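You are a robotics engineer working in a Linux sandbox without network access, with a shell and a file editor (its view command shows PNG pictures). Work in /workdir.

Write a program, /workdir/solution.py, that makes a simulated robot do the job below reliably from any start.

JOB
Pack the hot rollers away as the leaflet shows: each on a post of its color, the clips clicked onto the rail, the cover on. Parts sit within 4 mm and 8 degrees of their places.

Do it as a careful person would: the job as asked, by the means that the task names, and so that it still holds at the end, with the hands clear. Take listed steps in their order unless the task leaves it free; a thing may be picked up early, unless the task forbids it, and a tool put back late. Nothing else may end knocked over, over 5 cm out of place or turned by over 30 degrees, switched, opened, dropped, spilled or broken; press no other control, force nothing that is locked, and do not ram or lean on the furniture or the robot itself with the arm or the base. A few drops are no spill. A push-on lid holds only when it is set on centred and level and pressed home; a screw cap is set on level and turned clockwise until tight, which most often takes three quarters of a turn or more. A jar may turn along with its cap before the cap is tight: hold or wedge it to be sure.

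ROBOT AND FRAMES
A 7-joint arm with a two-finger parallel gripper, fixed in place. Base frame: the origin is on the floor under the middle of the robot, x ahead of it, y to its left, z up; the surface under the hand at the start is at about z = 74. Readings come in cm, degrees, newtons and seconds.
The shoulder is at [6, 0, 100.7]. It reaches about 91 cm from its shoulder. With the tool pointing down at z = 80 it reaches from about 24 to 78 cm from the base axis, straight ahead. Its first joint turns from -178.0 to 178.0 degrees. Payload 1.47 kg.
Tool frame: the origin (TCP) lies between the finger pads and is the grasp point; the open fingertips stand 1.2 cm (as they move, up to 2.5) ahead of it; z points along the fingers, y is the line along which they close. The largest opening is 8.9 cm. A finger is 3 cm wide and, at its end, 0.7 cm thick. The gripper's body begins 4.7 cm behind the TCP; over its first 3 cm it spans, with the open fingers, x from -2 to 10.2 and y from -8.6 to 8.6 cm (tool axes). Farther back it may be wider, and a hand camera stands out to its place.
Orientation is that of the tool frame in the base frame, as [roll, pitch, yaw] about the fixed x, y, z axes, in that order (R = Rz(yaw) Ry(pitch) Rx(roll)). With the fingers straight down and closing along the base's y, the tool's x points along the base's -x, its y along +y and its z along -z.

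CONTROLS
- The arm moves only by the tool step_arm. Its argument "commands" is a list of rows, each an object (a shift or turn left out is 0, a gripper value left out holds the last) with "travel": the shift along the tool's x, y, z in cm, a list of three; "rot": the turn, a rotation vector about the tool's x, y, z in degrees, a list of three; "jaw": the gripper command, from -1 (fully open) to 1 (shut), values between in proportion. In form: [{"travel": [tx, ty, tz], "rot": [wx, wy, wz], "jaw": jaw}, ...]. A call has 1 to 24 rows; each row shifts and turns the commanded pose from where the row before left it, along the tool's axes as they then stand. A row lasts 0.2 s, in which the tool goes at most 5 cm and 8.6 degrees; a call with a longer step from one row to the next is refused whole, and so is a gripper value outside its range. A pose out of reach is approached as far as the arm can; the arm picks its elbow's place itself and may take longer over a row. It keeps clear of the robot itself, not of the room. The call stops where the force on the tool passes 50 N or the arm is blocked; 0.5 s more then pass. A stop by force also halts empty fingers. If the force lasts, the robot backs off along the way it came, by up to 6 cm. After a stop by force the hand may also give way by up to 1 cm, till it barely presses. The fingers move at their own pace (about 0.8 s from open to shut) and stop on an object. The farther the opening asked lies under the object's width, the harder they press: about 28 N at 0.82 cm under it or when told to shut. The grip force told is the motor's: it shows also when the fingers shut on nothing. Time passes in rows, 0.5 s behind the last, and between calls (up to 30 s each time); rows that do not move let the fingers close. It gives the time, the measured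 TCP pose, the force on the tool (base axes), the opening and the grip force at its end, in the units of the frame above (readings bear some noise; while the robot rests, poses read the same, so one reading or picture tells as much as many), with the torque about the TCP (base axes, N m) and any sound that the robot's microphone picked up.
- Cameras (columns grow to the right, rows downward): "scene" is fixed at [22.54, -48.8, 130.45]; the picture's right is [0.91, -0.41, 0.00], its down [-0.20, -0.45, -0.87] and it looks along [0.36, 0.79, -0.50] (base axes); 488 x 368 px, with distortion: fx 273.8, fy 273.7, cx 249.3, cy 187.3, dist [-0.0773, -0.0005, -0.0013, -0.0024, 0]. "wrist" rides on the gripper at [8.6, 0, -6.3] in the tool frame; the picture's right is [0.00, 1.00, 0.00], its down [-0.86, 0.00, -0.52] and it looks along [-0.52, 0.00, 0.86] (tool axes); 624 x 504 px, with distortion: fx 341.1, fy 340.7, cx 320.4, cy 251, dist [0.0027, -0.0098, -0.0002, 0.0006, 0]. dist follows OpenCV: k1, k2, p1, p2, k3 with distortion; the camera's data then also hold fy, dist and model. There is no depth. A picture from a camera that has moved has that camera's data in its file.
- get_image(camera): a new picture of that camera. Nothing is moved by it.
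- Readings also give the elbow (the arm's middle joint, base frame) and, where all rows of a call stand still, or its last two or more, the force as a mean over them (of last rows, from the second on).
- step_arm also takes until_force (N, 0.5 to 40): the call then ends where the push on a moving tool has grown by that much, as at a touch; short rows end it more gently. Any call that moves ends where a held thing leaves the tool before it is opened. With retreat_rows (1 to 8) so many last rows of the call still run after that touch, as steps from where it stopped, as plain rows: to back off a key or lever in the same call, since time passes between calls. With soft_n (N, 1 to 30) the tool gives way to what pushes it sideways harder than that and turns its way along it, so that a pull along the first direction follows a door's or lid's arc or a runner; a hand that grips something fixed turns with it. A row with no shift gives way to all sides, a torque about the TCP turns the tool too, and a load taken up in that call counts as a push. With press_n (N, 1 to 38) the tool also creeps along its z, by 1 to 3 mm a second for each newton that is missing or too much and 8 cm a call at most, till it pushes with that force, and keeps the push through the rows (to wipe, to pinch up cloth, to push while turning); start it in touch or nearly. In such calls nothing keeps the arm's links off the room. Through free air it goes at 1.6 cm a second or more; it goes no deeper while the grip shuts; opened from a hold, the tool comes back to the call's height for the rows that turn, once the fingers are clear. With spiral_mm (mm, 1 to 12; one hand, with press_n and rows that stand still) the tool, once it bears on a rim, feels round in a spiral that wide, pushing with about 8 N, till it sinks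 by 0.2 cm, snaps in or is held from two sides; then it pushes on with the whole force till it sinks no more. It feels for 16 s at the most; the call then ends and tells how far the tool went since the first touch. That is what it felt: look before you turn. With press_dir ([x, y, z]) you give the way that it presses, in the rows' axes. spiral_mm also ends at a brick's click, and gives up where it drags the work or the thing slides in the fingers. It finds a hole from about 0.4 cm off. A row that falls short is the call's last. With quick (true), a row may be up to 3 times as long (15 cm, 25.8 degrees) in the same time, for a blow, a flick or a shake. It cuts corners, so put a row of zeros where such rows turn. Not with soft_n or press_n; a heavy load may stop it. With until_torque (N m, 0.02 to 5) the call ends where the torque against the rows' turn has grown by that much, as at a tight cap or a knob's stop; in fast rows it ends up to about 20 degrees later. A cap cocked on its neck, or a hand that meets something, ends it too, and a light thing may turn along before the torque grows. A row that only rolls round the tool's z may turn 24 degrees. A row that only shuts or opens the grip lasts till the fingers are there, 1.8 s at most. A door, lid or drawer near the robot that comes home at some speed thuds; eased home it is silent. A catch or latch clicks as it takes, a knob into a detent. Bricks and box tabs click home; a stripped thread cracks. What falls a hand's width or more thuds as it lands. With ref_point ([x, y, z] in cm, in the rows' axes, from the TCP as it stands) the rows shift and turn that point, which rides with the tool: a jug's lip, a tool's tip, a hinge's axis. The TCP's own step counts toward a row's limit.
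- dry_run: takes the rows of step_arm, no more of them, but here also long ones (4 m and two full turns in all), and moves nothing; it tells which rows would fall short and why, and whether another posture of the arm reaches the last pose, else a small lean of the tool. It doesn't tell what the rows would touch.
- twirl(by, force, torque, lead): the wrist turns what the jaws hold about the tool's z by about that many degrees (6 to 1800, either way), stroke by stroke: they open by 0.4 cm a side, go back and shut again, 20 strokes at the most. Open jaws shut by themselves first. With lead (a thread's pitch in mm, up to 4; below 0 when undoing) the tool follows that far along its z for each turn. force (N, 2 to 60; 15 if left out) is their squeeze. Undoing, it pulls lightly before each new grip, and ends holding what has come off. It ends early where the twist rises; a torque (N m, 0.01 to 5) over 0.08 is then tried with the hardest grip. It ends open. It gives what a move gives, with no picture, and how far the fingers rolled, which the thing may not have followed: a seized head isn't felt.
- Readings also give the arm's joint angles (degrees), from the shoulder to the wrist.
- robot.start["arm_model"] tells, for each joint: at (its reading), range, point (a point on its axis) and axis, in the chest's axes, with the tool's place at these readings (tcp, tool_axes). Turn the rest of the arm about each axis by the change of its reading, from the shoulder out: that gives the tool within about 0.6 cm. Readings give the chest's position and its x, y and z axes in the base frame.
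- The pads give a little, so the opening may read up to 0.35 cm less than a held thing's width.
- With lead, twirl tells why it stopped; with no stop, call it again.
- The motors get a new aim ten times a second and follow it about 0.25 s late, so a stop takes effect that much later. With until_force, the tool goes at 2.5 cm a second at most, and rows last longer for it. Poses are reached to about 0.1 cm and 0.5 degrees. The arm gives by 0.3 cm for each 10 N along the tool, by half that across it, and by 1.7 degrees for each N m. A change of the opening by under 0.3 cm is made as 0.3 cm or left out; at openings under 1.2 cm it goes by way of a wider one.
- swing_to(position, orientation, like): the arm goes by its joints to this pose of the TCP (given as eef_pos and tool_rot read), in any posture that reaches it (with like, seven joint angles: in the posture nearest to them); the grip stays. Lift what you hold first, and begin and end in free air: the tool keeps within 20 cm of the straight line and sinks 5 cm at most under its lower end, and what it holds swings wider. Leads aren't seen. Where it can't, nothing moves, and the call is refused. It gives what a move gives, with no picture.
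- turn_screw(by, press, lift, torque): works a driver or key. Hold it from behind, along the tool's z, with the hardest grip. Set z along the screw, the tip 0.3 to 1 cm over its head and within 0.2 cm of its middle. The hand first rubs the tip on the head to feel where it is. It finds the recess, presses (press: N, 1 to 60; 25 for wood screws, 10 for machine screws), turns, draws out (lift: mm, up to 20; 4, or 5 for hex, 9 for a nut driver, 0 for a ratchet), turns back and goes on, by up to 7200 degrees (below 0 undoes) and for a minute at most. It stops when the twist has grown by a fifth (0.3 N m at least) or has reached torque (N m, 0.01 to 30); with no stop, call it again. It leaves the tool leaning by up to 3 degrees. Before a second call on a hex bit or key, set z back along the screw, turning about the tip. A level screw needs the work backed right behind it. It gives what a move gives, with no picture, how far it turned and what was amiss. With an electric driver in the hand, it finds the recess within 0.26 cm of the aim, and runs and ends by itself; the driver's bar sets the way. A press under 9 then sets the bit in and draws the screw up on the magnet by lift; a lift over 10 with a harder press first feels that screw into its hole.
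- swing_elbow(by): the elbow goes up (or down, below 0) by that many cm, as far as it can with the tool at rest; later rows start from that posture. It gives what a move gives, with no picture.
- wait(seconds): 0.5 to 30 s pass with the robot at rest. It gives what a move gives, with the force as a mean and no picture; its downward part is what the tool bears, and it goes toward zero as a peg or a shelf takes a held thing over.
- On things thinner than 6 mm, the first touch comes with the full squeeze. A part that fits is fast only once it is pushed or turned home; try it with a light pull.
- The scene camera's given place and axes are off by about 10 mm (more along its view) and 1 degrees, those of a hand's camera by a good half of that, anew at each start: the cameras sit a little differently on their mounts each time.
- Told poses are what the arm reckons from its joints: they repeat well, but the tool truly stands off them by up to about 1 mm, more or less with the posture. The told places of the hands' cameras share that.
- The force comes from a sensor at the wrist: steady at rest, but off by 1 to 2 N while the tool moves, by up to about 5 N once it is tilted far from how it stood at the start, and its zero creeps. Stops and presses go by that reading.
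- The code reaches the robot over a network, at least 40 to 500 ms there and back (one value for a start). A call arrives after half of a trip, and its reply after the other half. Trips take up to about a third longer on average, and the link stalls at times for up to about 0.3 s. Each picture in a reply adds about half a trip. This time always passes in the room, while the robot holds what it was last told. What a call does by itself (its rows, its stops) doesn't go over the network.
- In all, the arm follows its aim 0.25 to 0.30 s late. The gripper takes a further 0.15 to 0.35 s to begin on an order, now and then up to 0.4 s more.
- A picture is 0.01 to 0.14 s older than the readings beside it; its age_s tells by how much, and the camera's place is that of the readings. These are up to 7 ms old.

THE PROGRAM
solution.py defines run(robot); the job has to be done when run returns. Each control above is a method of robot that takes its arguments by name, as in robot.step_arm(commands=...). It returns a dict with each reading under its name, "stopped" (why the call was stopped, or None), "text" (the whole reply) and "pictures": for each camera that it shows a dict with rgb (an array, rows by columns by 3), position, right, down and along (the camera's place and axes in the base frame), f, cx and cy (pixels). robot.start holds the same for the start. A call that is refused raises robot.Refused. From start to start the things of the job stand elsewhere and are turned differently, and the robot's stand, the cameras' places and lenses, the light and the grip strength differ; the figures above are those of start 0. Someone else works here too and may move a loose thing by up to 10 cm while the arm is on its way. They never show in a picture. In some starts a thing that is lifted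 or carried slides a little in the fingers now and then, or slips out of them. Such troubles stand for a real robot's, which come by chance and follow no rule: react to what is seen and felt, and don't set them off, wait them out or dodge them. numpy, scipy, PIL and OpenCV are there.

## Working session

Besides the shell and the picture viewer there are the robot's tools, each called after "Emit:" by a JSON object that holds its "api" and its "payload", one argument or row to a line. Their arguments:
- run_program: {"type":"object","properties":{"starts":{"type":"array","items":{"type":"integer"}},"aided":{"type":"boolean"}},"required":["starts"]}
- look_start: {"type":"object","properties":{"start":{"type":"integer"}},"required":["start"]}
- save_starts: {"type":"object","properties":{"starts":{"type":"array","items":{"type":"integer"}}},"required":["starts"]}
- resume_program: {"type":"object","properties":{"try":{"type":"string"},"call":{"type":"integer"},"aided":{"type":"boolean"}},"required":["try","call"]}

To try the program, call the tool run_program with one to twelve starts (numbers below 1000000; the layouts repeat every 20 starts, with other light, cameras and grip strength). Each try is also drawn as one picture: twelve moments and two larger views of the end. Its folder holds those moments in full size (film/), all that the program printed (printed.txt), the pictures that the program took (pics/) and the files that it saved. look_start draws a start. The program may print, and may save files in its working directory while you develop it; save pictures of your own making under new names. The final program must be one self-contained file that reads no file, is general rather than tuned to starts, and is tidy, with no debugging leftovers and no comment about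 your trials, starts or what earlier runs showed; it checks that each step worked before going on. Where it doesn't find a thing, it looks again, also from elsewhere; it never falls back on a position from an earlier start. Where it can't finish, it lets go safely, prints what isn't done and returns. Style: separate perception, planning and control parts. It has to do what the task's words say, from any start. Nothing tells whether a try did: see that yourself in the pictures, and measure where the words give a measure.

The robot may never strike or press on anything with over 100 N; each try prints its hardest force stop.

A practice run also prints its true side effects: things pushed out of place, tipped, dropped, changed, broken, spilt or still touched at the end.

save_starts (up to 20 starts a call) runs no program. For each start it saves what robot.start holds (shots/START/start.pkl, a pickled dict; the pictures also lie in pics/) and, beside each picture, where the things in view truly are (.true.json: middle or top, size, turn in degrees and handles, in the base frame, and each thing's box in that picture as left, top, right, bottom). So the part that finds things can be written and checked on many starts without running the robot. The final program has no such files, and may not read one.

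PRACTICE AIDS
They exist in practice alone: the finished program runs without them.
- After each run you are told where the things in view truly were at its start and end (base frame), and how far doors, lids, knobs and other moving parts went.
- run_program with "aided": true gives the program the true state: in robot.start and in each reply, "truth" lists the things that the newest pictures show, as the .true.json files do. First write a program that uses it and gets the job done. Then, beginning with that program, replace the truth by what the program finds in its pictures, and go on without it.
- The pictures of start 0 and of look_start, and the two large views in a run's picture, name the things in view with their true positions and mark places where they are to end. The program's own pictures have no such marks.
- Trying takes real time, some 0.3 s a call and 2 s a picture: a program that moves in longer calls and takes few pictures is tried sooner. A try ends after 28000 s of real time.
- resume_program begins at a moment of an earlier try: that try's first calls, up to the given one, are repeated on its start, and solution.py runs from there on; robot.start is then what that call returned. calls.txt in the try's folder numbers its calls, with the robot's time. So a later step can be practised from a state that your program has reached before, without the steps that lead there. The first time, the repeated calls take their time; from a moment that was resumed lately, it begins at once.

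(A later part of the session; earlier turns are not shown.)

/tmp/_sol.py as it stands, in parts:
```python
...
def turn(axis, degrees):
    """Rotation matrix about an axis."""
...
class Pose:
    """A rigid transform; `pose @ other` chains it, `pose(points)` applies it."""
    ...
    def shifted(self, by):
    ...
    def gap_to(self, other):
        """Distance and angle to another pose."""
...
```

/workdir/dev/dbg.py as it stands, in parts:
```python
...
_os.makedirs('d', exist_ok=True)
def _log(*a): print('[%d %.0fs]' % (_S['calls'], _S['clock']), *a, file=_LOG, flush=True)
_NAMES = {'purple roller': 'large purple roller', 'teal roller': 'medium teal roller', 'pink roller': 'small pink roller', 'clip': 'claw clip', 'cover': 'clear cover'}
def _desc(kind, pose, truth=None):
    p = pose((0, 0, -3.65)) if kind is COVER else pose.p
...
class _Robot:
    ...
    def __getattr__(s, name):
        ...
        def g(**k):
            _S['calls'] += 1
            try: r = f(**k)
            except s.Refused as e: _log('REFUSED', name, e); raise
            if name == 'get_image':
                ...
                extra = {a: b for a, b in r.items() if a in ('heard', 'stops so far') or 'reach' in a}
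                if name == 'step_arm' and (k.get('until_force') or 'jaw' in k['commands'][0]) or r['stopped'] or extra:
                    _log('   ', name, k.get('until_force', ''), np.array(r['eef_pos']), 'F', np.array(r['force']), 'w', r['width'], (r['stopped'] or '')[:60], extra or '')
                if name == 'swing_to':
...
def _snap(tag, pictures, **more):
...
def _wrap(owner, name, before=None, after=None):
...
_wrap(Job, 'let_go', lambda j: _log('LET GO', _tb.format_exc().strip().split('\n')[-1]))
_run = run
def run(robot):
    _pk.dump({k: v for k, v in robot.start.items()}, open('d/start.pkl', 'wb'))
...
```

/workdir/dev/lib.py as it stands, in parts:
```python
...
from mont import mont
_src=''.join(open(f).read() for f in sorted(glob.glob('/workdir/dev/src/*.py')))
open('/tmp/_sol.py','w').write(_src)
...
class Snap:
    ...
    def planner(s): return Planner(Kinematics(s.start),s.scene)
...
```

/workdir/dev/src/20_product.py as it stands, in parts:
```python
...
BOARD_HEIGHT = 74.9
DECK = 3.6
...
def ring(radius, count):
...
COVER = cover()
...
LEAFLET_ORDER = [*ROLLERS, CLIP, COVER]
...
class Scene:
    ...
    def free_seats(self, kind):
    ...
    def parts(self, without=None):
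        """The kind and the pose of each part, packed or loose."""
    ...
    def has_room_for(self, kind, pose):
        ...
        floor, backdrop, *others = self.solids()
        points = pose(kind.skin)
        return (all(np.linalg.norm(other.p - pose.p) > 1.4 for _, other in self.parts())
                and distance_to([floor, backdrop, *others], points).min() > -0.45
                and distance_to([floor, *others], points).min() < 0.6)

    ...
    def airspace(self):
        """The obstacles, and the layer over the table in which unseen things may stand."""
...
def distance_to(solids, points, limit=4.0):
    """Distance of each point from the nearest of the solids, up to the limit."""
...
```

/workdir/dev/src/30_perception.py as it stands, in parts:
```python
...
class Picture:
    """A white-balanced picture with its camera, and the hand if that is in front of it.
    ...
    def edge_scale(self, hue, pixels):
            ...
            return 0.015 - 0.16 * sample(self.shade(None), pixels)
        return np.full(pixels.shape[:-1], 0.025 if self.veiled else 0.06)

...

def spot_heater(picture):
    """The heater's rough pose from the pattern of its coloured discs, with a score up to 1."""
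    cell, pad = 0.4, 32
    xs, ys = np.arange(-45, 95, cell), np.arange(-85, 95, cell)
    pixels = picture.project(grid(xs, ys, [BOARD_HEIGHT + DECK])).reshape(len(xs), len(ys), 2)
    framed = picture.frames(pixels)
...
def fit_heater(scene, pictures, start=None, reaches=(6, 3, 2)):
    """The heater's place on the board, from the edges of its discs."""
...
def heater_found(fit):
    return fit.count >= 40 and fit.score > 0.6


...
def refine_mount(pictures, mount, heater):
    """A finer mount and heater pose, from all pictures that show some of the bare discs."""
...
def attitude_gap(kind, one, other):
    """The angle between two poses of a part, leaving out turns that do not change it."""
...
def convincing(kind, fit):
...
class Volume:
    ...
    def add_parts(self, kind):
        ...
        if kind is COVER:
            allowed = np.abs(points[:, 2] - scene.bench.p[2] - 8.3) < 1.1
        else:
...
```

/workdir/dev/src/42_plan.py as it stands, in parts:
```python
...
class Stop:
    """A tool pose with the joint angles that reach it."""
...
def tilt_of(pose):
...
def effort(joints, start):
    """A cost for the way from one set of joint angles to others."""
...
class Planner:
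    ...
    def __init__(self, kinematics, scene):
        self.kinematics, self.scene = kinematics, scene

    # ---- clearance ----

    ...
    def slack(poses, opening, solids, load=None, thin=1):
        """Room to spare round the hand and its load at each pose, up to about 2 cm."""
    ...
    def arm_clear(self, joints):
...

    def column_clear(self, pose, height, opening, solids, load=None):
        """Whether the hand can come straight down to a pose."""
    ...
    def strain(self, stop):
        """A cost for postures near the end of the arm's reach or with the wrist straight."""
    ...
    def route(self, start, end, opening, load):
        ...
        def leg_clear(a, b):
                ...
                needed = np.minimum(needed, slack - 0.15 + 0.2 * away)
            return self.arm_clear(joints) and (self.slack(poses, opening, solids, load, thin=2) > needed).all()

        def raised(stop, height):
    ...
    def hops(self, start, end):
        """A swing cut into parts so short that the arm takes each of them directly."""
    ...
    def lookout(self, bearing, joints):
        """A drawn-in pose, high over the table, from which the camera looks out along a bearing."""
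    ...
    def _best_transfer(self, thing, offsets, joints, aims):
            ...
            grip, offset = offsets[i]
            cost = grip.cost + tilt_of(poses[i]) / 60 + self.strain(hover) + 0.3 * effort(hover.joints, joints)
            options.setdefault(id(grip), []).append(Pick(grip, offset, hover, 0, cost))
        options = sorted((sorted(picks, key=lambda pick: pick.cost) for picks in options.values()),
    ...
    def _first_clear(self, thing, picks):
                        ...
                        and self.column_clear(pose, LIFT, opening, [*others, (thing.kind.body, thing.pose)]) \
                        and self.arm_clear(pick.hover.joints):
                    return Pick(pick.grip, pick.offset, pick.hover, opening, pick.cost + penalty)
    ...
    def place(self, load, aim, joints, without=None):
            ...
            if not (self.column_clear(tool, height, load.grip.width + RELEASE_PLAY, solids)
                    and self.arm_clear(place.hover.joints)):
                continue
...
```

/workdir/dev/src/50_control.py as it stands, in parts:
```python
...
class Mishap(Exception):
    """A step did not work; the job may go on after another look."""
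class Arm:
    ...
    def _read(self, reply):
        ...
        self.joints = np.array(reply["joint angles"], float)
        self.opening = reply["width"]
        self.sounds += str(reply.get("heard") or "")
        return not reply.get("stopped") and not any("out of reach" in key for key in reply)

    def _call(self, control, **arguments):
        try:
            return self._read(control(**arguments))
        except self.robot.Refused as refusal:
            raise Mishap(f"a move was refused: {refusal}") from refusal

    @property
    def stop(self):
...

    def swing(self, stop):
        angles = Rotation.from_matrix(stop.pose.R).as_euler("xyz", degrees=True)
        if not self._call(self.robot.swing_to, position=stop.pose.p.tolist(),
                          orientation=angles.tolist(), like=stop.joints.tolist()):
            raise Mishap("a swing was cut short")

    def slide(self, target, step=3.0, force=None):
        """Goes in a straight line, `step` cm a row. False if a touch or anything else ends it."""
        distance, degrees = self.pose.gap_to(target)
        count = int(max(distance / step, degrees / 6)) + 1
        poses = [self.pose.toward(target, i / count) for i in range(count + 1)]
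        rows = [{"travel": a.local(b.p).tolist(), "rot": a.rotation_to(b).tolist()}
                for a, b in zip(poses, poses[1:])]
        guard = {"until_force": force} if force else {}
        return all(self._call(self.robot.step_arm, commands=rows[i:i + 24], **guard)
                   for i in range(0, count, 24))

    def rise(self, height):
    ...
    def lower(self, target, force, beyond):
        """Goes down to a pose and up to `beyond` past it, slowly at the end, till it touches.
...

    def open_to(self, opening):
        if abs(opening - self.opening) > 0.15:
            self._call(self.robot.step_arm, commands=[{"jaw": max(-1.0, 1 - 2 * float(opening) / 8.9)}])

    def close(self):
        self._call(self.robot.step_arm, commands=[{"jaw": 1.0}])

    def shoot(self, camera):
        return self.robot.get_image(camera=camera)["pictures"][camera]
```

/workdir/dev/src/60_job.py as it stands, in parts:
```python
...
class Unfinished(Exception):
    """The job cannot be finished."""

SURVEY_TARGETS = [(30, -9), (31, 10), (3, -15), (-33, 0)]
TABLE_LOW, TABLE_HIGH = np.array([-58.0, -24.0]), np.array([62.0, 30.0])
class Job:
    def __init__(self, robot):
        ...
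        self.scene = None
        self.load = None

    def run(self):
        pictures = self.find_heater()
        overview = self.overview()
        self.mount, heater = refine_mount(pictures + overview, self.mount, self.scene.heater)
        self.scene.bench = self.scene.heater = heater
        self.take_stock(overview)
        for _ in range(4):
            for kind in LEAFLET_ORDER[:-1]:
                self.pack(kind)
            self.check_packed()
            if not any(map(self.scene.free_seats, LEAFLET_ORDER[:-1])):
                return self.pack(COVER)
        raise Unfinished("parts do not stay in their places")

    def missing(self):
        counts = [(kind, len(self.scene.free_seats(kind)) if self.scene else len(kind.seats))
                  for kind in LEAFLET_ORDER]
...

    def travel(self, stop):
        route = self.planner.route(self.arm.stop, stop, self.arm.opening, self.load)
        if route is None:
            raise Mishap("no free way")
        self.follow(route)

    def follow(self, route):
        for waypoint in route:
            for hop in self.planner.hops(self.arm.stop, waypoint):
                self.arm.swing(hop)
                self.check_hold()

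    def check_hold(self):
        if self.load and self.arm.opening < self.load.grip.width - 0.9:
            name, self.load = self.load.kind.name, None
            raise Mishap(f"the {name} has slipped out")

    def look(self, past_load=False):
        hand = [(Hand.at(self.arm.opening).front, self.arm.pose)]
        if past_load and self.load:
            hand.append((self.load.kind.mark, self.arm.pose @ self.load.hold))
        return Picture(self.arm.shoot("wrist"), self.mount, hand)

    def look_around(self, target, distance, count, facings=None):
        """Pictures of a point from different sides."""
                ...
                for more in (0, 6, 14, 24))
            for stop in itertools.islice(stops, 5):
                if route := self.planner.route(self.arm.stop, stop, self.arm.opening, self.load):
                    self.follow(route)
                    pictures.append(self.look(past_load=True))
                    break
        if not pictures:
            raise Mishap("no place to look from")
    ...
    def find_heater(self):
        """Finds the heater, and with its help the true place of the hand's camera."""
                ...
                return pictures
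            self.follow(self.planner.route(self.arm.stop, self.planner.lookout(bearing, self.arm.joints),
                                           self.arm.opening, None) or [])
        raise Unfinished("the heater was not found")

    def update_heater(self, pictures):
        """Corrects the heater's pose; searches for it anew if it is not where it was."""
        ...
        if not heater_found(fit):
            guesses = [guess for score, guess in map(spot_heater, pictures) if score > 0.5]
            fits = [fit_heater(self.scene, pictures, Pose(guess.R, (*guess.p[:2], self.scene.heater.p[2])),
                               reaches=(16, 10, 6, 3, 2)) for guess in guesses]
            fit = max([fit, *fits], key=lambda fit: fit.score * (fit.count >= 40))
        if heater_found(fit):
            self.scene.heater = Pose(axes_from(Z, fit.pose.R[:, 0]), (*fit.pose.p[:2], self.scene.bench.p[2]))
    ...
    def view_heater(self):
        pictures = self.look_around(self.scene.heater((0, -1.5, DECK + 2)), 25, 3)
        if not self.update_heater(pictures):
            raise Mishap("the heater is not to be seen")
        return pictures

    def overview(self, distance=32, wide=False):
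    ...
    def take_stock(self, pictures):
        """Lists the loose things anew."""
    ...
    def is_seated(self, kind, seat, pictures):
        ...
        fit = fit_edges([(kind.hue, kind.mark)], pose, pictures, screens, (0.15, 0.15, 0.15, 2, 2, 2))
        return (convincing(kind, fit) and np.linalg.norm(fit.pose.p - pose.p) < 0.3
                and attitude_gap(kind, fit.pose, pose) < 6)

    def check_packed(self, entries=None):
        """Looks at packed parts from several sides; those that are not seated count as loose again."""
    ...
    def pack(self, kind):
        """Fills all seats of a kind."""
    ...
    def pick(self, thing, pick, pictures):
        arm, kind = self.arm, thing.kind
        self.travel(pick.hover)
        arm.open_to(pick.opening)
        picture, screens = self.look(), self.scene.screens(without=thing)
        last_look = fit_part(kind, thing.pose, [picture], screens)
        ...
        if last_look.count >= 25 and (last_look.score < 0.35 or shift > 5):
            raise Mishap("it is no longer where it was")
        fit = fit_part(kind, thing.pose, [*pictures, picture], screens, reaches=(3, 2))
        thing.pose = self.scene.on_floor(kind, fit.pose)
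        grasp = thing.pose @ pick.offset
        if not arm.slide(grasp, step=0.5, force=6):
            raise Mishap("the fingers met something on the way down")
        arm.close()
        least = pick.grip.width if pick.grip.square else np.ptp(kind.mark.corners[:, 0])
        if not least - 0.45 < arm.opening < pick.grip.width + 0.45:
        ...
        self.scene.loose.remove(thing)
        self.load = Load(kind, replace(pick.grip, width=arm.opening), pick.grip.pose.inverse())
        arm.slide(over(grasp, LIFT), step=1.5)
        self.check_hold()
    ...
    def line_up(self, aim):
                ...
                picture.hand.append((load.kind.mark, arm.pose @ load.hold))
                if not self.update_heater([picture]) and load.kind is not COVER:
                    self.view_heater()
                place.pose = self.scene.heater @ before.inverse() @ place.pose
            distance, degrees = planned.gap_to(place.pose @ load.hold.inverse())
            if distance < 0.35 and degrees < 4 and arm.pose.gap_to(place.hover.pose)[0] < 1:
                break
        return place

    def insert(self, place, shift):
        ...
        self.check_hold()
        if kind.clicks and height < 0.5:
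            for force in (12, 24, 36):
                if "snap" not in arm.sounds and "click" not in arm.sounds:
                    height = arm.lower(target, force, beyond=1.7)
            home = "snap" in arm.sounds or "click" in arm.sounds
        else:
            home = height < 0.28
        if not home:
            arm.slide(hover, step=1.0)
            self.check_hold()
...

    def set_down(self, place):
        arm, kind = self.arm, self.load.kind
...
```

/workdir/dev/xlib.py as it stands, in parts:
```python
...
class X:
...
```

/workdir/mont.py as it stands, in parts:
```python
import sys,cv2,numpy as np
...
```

View /workdir/v/cov.png

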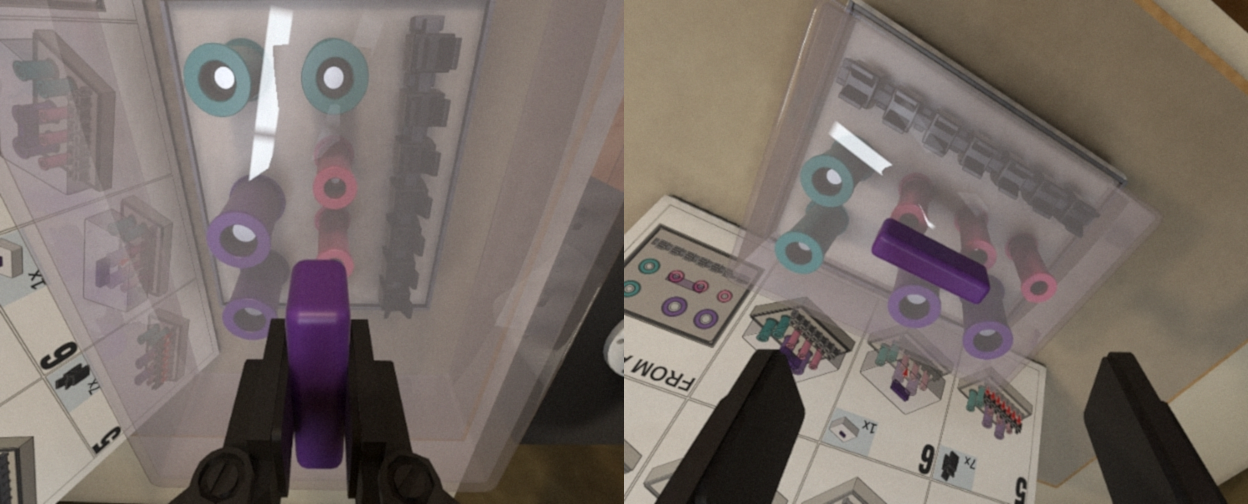

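```bash
cd /workdir; python - <<'E'
def sub(f,a,b,n=1):
    p='dev/src/'+f; s=open(p).read(); assert s.count(a)>=1,(f,a); open(p,'w').write(s.replace(a,b) if n==0 else s.replace(a,b,n))
sub('30_perception.py','0.025 if self.veiled','0.018 if self.veiled')
sub('30_perception.py','''def spot_heater(picture):
    """The heater's rough pose from the pattern of its coloured discs, with a score up to 1."""''',
'''def spot_heater(picture, height=DECK):
    """The heater's rough pose from its pattern of colours at a height, with a score up to 1."""''')
sub('30_perception.py','[BOARD_HEIGHT + DECK]','[BOARD_HEIGHT + height]')
sub('30_perception.py','''    return fit.count >= 40 and fit.score > 0.6
''','''    return fit.count >= 40 and fit.score > 0.55


def refind_heater(scene, pictures):
    """The best fit of a heater that has been moved, bare or with rollers on it."""
    spotted = [spot_heater(picture, height) for picture in pictures for height in (DECK, DECK + 3.1, DECK + 6.2)]
    guesses = [guess for score, guess in sorted(spotted, key=lambda found: -found[0])[:4]]
    fits = [fit_heater(scene, pictures[:1], Pose(guess.R, (*guess.p[:2], scene.bench.p[2])).shifted(shift),
                       reaches=(12, 8, 5)) for guess in guesses for shift in [0 * Z, *ring(0.9, 4)]]
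    fits = [fit_heater(scene, pictures, fit.pose) for fit in sorted(fits, key=lambda fit: -fit.score)[:4]]
    return max(fits, key=lambda fit: (heater_found(fit), fit.score))
''')
E
cat > /tmp/t3.py <<'E'
exec(open('/workdir/dev/lib.py').read())
import glob
for run in ('010_start17',):
  fs=sorted(glob.glob('/workdir/runs/%s/d/r*_seated.pkl'%run)); 
  for f in fs[::2]+[glob.glob('/workdir/runs/%s/d/r145*'%run)[0]]:
    s=Snap(run,os.path.basename(f)[:4]); true=s.scene.heater
    if 'held' in f:
        for p in s.pics: p.veiled=True
    s.scene.heater=Pose(turn(Z,10)@true.R,true.p+[5,-4,0])
    t=time.time(); fit=refind_heater(s.scene,s.pics)
    print(os.path.basename(f),len(s.pics),len(s.scene.packed),'%.2f n%d'%(fit.score,fit.count),fit.pose.p-true.p,true.gap_to(fit.pose)[1].round(1),'%.1fs'%(time.time()-t))
E
python /tmp/t3.py
```

```text
r007_seated.pkl 1 1 0.99 n193 [-0.    0.   -0.02] 0.0 0.6s
r018_seated.pkl 1 3 0.98 n140 [-0.01  0.02 -0.01] 0.1 0.7s
r034_seated.pkl 1 5 0.94 n138 [-0.    0.03 -0.01] 0.0 0.7s
r055_seated.pkl 1 7 0.99 n77 [ 0.05  0.01 -0.01] 0.1 0.6s
r077_seated.pkl 1 9 0.98 n93 [ 0.03 -0.   -0.01] 0.0 0.7s
r100_seated.pkl 1 11 0.99 n112 [ 0.02 -0.01 -0.02] 0.1 0.7s
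r118_seated.pkl 1 13 0.95 n104 [ 0.03 -0.02 -0.01] 0.0 0.7s
r128_seated.pkl 3 14 0.98 n439 [0.01 0.   0.  ] 0.0 1.7s
r130_seated.pkl 3 14 0.98 n439 [0.01 0.   0.  ] 0.0 1.7s
r132_seated.pkl 3 14 0.98 n439 [0.01 0.   0.  ] 0.0 1.6s
r134_seated.pkl 3 14 0.98 n439 [0.01 0.   0.  ] 0.0 1.6s
r136_seated.pkl 3 14 0.98 n439 [0.01 0.   0.  ] 0.0 1.6s
r138_seated.pkl 3 14 0.98 n439 [0.01 0.   0.  ] 0.0 1.5s
r140_seated.pkl 3 14 0.98 n439 [0.01 0.   0.  ] 0.0 1.6s
r145_held.pkl 1 14 0.87 n94 [-0.01  0.01 -0.  ] 0.2 0.7s
```

```bash
cd /workdir; python - <<'E'
def sub(f,a,b,n=1):
    p='dev/src/'+f; s=open(p).read(); assert s.count(a)>=1,(f,a); open(p,'w').write(s.replace(a,b) if n==0 else s.replace(a,b,n))
# product
sub('20_product.py','''        points = pose(kind.skin)
        return (all(np.linalg.norm(other.p - pose.p) > 1.4 for _, other in self.parts())
                and distance_to([floor, backdrop, *others], points).min() > -0.45
''','''        points, hollow = pose(kind.skin), kind is COVER
        return (all(np.linalg.norm(other.p - pose.p) > 1.4 for _, other in self.parts())
                and distance_to([floor, backdrop, *([] if hollow else others)], points).min() > -0.45
''')
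sub('30_perception.py','''np.abs(points[:, 2] - scene.bench.p[2] - 8.3) < 1.1''','''points[:, 2] - scene.bench.p[2] > 7.2''')
# planner
sub('42_plan.py','''        self.kinematics, self.scene = kinematics, scene
''','''        self.kinematics, self.scene = kinematics, scene
        self.shunned = []  # stops that the arm has just failed to get to
''')
sub('42_plan.py','''    def column_clear(''','''    def fit_for_arm(self, stop):
        return self.arm_clear(stop.joints) and all(np.abs(stop.joints - other.joints).max() > 10
                                                   for other in self.shunned)

    def column_clear(''')
sub('42_plan.py','''            return self.arm_clear(joints) and (self.slack(poses, opening, solids, load, thin=2) > needed).all()
''','''            return (all(map(self.fit_for_arm, self.hops(a, b))) and self.arm_clear(joints)
                    and (self.slack(poses, opening, solids, load, thin=2) > needed).all())
''')
sub('42_plan.py','''            if self.slack([poses[i]], opening, self.scene.airspace(), load, thin=2)[0] > 1.5 \\
                    and self.arm_clear(solved[i]):
                yield Stop(poses[i], solved[i])
''','''            stop = Stop(poses[i], solved[i])
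            if self.slack([stop.pose], opening, self.scene.airspace(), load, thin=2)[0] > 1.5 \\
                    and self.fit_for_arm(stop):
                yield stop
''')
sub('42_plan.py','and self.arm_clear(pick.hover.joints):','and self.fit_for_arm(pick.hover):')
sub('42_plan.py','and self.arm_clear(place.hover.joints)):','and self.fit_for_arm(place.hover)):')
sub('42_plan.py','''            cost = grip.cost + tilt_of(poses[i]) / 60 + self.strain(hover) + 0.3 * effort(hover.joints, joints)
''','''            cost = (grip.cost + tilt_of(poses[i]) / 60 + self.strain(hover) + 0.3 * effort(hover.joints, joints)
                    + 2 * sum(miss.gap_to(poses[i])[1] < 25 for miss in thing.misses))
''')
# control
sub('50_control.py','''        self.opening = reply["width"]
''','''        self.opening, self.clock = reply["width"], reply["clock"]
''')
sub('50_control.py','''    def _call(self, control, **arguments):
        try:
            return self._read(control(**arguments))
        except self.robot.Refused as refusal:
            raise Mishap(f"a move was refused: {refusal}") from refusal
''','''    def _step(self, rows, **options):
        try:
            return self._read(self.robot.step_arm(commands=rows, **options))
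        except self.robot.Refused as refusal:
            raise Mishap(f"a move was refused: {refusal}") from refusal
''')
sub('50_control.py','''    def swing(self, stop):
        angles = Rotation.from_matrix(stop.pose.R).as_euler("xyz", degrees=True)
        if not self._call(self.robot.swing_to, position=stop.pose.p.tolist(),
                          orientation=angles.tolist(), like=stop.joints.tolist()):
            raise Mishap("a swing was cut short")
''','''    def swing(self, stop):
        """Goes to a stop by the joints. False if the robot finds no way there."""
        angles = Rotation.from_matrix(stop.pose.R).as_euler("xyz", degrees=True)
        try:
            reply = self.robot.swing_to(position=stop.pose.p.tolist(), orientation=angles.tolist(),
                                        like=stop.joints.tolist())
        except self.robot.Refused:
            return False
        if not self._read(reply):
            raise Mishap("a swing was cut short")
        return True
''')
sub('50_control.py','''        return all(self._call(self.robot.step_arm, commands=rows[i:i + 24], **guard)
                   for i in range(0, count, 24))
''','''        return all(self._step(rows[i:i + 24], **guard) for i in range(0, count, 24))
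''')
sub('50_control.py','''    def open_to(self''','''    def feel_in(self):
        """Presses down lightly and feels round in a spiral till the load sinks off a rim."""
        self._step([{"travel": [0, 0, 0]}] * 3, press_n=8, press_dir=(-self.pose.R[2]).tolist(), spiral_mm=5)

    def open_to(self''')
sub('50_control.py','self._call(self.robot.step_arm, commands=[{"jaw": max(-1.0, 1 - 2 * float(opening) / 8.9)}])','self._step([{"jaw": max(-1.0, 1 - 2 * float(opening) / 8.9)}])')
sub('50_control.py','self._call(self.robot.step_arm, commands=[{"jaw": 1.0}])','self._step([{"jaw": 1.0}])')
# job
J='60_job.py'
sub(J,'''SURVEY_TARGETS''','''TIME_BUDGET = 3600  # seconds after which no new attempt is begun
SURVEY_TARGETS''')
sub(J,'''        self.load = None

    def run(self):
        pictures = self.find_heater()
        overview = self.overview()
        self.mount, heater = refine_mount(pictures + overview, self.mount, self.scene.heater)
        self.scene.bench = self.scene.heater = heater
        self.take_stock(overview)
        for _ in range(4):
            for kind in LEAFLET_ORDER[:-1]:
                self.pack(kind)
            self.check_packed()
            if not any(map(self.scene.free_seats, LEAFLET_ORDER[:-1])):
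                return self.pack(COVER)
        raise Unfinished("parts do not stay in their places")
''','''        self.load = None

    def run(self):
        self.survey()
        for _ in range(4):
            for kind in LEAFLET_ORDER[:-1]:
                self.pack(kind)
            if self.check_packed():
                return self.pack(COVER)
        raise Unfinished("parts do not stay in their places")

    def survey(self):
        pictures = self.find_heater()
        overview = self.overview()
        self.mount, heater = refine_mount(pictures + overview, self.mount, self.scene.heater)
        self.scene.bench = self.scene.heater = heater
        self.take_stock(overview)
''')
sub(J,'''    def travel(self, stop):
        route = self.planner.route(self.arm.stop, stop, self.arm.opening, self.load)
        if route is None:
            raise Mishap("no free way")
        self.follow(route)

    def follow(self, route):
        for waypoint in route:
            for hop in self.planner.hops(self.arm.stop, waypoint):
                self.arm.swing(hop)
                self.check_hold()
''','''    def travel(self, stop):
        """Swings to a stop by a free way. False if there is none."""
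        for _ in range(3):
            route = self.planner.route(self.arm.stop, stop, self.arm.opening, self.load)
            if route is None:
                break
            if self.follow(route):
                return True
        self.planner.shunned.append(stop)
        return False

    def follow(self, route):
        for waypoint in route:
            for hop in self.planner.hops(self.arm.stop, waypoint):
                if not self.arm.swing(hop):
                    self.planner.shunned.append(hop)
                    return False
                self.check_hold()
        return True
''')
sub(J,'''        return Picture(self.arm.shoot("wrist"), self.mount, hand)
''','''        veiled = bool(self.load and self.load.kind is COVER or self.scene and not self.scene.free_seats(COVER))
        return Picture(self.arm.shoot("wrist"), self.mount, hand, veiled)
''')
sub(J,'''            for stop in itertools.islice(stops, 5):
                if route := self.planner.route(self.arm.stop, stop, self.arm.opening, self.load):
                    self.follow(route)
                    pictures.append(self.look(past_load=True))
                    break
''','''            if any(map(self.travel, itertools.islice(stops, 6))):
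                pictures.append(self.look(past_load=True))
''')
sub(J,'''            self.follow(self.planner.route(self.arm.stop, self.planner.lookout(bearing, self.arm.joints),
                                           self.arm.opening, None) or [])
''','''            self.travel(self.planner.lookout(bearing, self.arm.joints))
''')
sub(J,'''            guesses = [guess for score, guess in map(spot_heater, pictures) if score > 0.5]
            fits = [fit_heater(self.scene, pictures, Pose(guess.R, (*guess.p[:2], self.scene.heater.p[2])),
                               reaches=(16, 10, 6, 3, 2)) for guess in guesses]
            fit = max([fit, *fits], key=lambda fit: fit.score * (fit.count >= 40))
''','''            fit = refind_heater(self.scene, pictures)
''')
sub(J,'''        pictures = self.look_around(self.scene.heater((0, -1.5, DECK + 2)), 25, 3)
        if not self.update_heater(pictures):
            raise Mishap("the heater is not to be seen")
        return pictures
''','''        for distance in (25, 36, 30):
            pictures = self.look_around(self.scene.heater((0, -1.5, DECK + 2)), distance, 3)
            if self.update_heater(pictures):
                return pictures
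        raise Mishap("the heater is not to be seen")
''')
sub(J,'''        return (convincing(kind, fit) and np.linalg.norm(fit.pose.p - pose.p) < 0.3
                and attitude_gap(kind, fit.pose, pose) < 6)
''','''        return (fit.count >= 25 and fit.score > 0.5 and np.linalg.norm(fit.pose.p - pose.p) < 0.33
                and attitude_gap(kind, fit.pose, pose) < 6.5)
''')
sub(J,'''                return
            try:
                things''','''                return
            if self.arm.clock > TIME_BUDGET:
                raise Unfinished("it takes too long")
            self.planner.shunned = []
            try:
                things''')
sub(J,'''        self.travel(pick.hover)
        arm.open_to(pick.opening)
''','''        thing.misses.append(pick.hover.pose)
        if not self.travel(pick.hover):
            raise Mishap("there is no free way to it")
        arm.open_to(pick.opening)
''')
sub(J,'''            raise Mishap("it is no longer where it was")
''','''            thing.misses.pop()
            raise Mishap("it is no longer where it was")
''')
sub(J,'''        if not arm.slide(grasp, step=0.5, force=6):
            raise Mishap("the fingers met something on the way down")
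        arm.close()
''','''        if not arm.slide(grasp, step=0.5, force=6) and arm.pose.gap_to(grasp)[0] > 0.35:
            raise Mishap("the fingers met something on the way down")
        off = Pose(turn(Y, grasp.rotation_to(arm.pose)[1]), grasp.local(arm.pose.p) * [1, 0, 1])
        arm.close()
''')
sub(J,'pick.grip.pose.inverse())\n        arm.slide(over','(pick.grip.pose @ off).inverse())\n        arm.slide(over')
sub(J,'''        for _ in range(4):
            place = self.planner.place(load, aim, arm.joints)
            if place is None:
                return None
            self.travel(place.hover)
''','''        reached = None
        for _ in range(6):
            place = self.planner.place(load, aim, arm.joints)
            if place is None:
                return None
            reached = place if self.travel(place.hover) else None
            if not reached:
                continue
''')
sub(J,'''                if not self.update_heater([picture]) and load.kind is not COVER:
                    self.view_heater()
''','''                if not self.update_heater([picture]):
                    self.view_heater()
                    reached = place if self.travel(place.hover) else None
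''')
sub(J,'''            if distance < 0.35 and degrees < 4 and arm.pose.gap_to(place.hover.pose)[0] < 1:
                break
        return place
''','''            if reached and distance < 0.35 and degrees < 4:
                return place
            if distance > 1.5 or degrees > 12:
                reached = None
        return reached
''')
sub(J,'''        if kind.clicks and height < 0.5:
            for force in (12, 24, 36):
                if "snap" not in arm.sounds and "click" not in arm.sounds:
                    height = arm.lower(target, force, beyond=1.7)
            home = "snap" in arm.sounds or "click" in arm.sounds
        else:
            home = height < 0.28
        if not home:
''','''        if kind is COVER and kind.caught < height < 0.7:
            arm.feel_in()
            height = arm.pose.p[2] - target.p[2]
        if height > kind.caught or kind.clicks and not self.click_home(target):
''')
sub(J,'''    def set_down(self, place):''','''    def click_home(self, target):
        """Presses harder and harder till the load is heard to snap in."""
        for force in (12, 24, 36):
            if not self.arm.heard_snap():
                self.arm.lower(target, force, beyond=1.7)
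        return self.arm.heard_snap()

    def set_down(self, place):''')
sub('50_control.py','''    def shoot(self''','''    def heard_snap(self):
        return "snap" in self.sounds or "click" in self.sounds

    def shoot(self''')
s=open('dev/dbg.py').read()
s=s.replace("except s.Refused as e: _log('REFUSED', name, e); raise","except s.Refused as e: _log('REFUSED', name, e, k if name != 'swing_to' else (np.round(k['position']), np.round(k['like']), 'from', _S['job'].arm.pose.p, _S['job'].arm.joints.round())); raise")
s=s.replace("            _S['calls'] += 1\n","            _S['calls'] += 1\n            if _S['calls'] > 1900 or _tm.time() - _S['t0'] > 3300: raise SystemError('watchdog')\n")
s=s.replace("(k.get('until_force') or 'jaw'","(k.get('until_force') or k.get('press_n') or 'jaw'")
s=s.replace("(r['stopped'] or '')[:60], extra or '')","(r['stopped'] or '')[:17 if not k.get('press_n') else 300], extra or '', r['text'][:600] if k.get('press_n') else '')")
s=s.replace("_run = run\n","_wrap(None, 'refind_heater', lambda sc, ps: _snap('refind', ps), lambda r, b, dt, *a: _log(b, 'REFIND %.2f n%d' % (r.score, r.count), r.pose.p))\nTIME_BUDGET = 2400\n_run = run\n")
s=s.replace("def _log(*a): print(","def _log(*a):\n    if _tm.process_time() > 1200: raise SystemError('cpu watchdog')\n    print(")
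open('dev/dbg.py','w').write(s)
E
cat > dev/cover_only.py <<'E'

def _cover_only(self):
    self.survey()
    self.pack(COVER)
Job.run = _cover_only
_insert = Job.insert
def _off_insert(self, place, shift):
    _S['ins'] = _S.get('ins', 0) + 1
    rng = np.random.RandomState(int(abs(self.scene.heater.p[0] * 1000)))
    if _S['ins'] == 1 and rng.rand() < 0.6:
        shift = shift + 0.33 * heading(rng.rand() * 360)
    return _insert(self, place, shift)
Job.insert = _off_insert
E
dev/build.sh dev/dbg.py dev/cover_only.py; python -m pyflakes solution.py 2>/dev/null | head; python dev/t_plan.py 010_start17 2>&1 | tail -5
```

```text
1940 solution.py
   clip SEAT w2.2 True lean 0 tilts 0 0 open 2.0 [-0. -0.  1.] 0.1s
   clip STAND w2.2 True lean 60 tilts 30 60 open 2.0 [1. 0. 0.] 0.2s
   clip SEAT w2.2 True lean 0 tilts 0 0 open 2.0 [0. 0. 1.] 0.1s
  NONE clip [27.97 15.81  0.95] [ 60.01 -46.96  75.89] [1.   0.03 0.01] 0.9s
   cover SEAT w1.5 True lean 0 tilts 0 0 open 2.0 [ 0. -0.  1.] 0.1s
```

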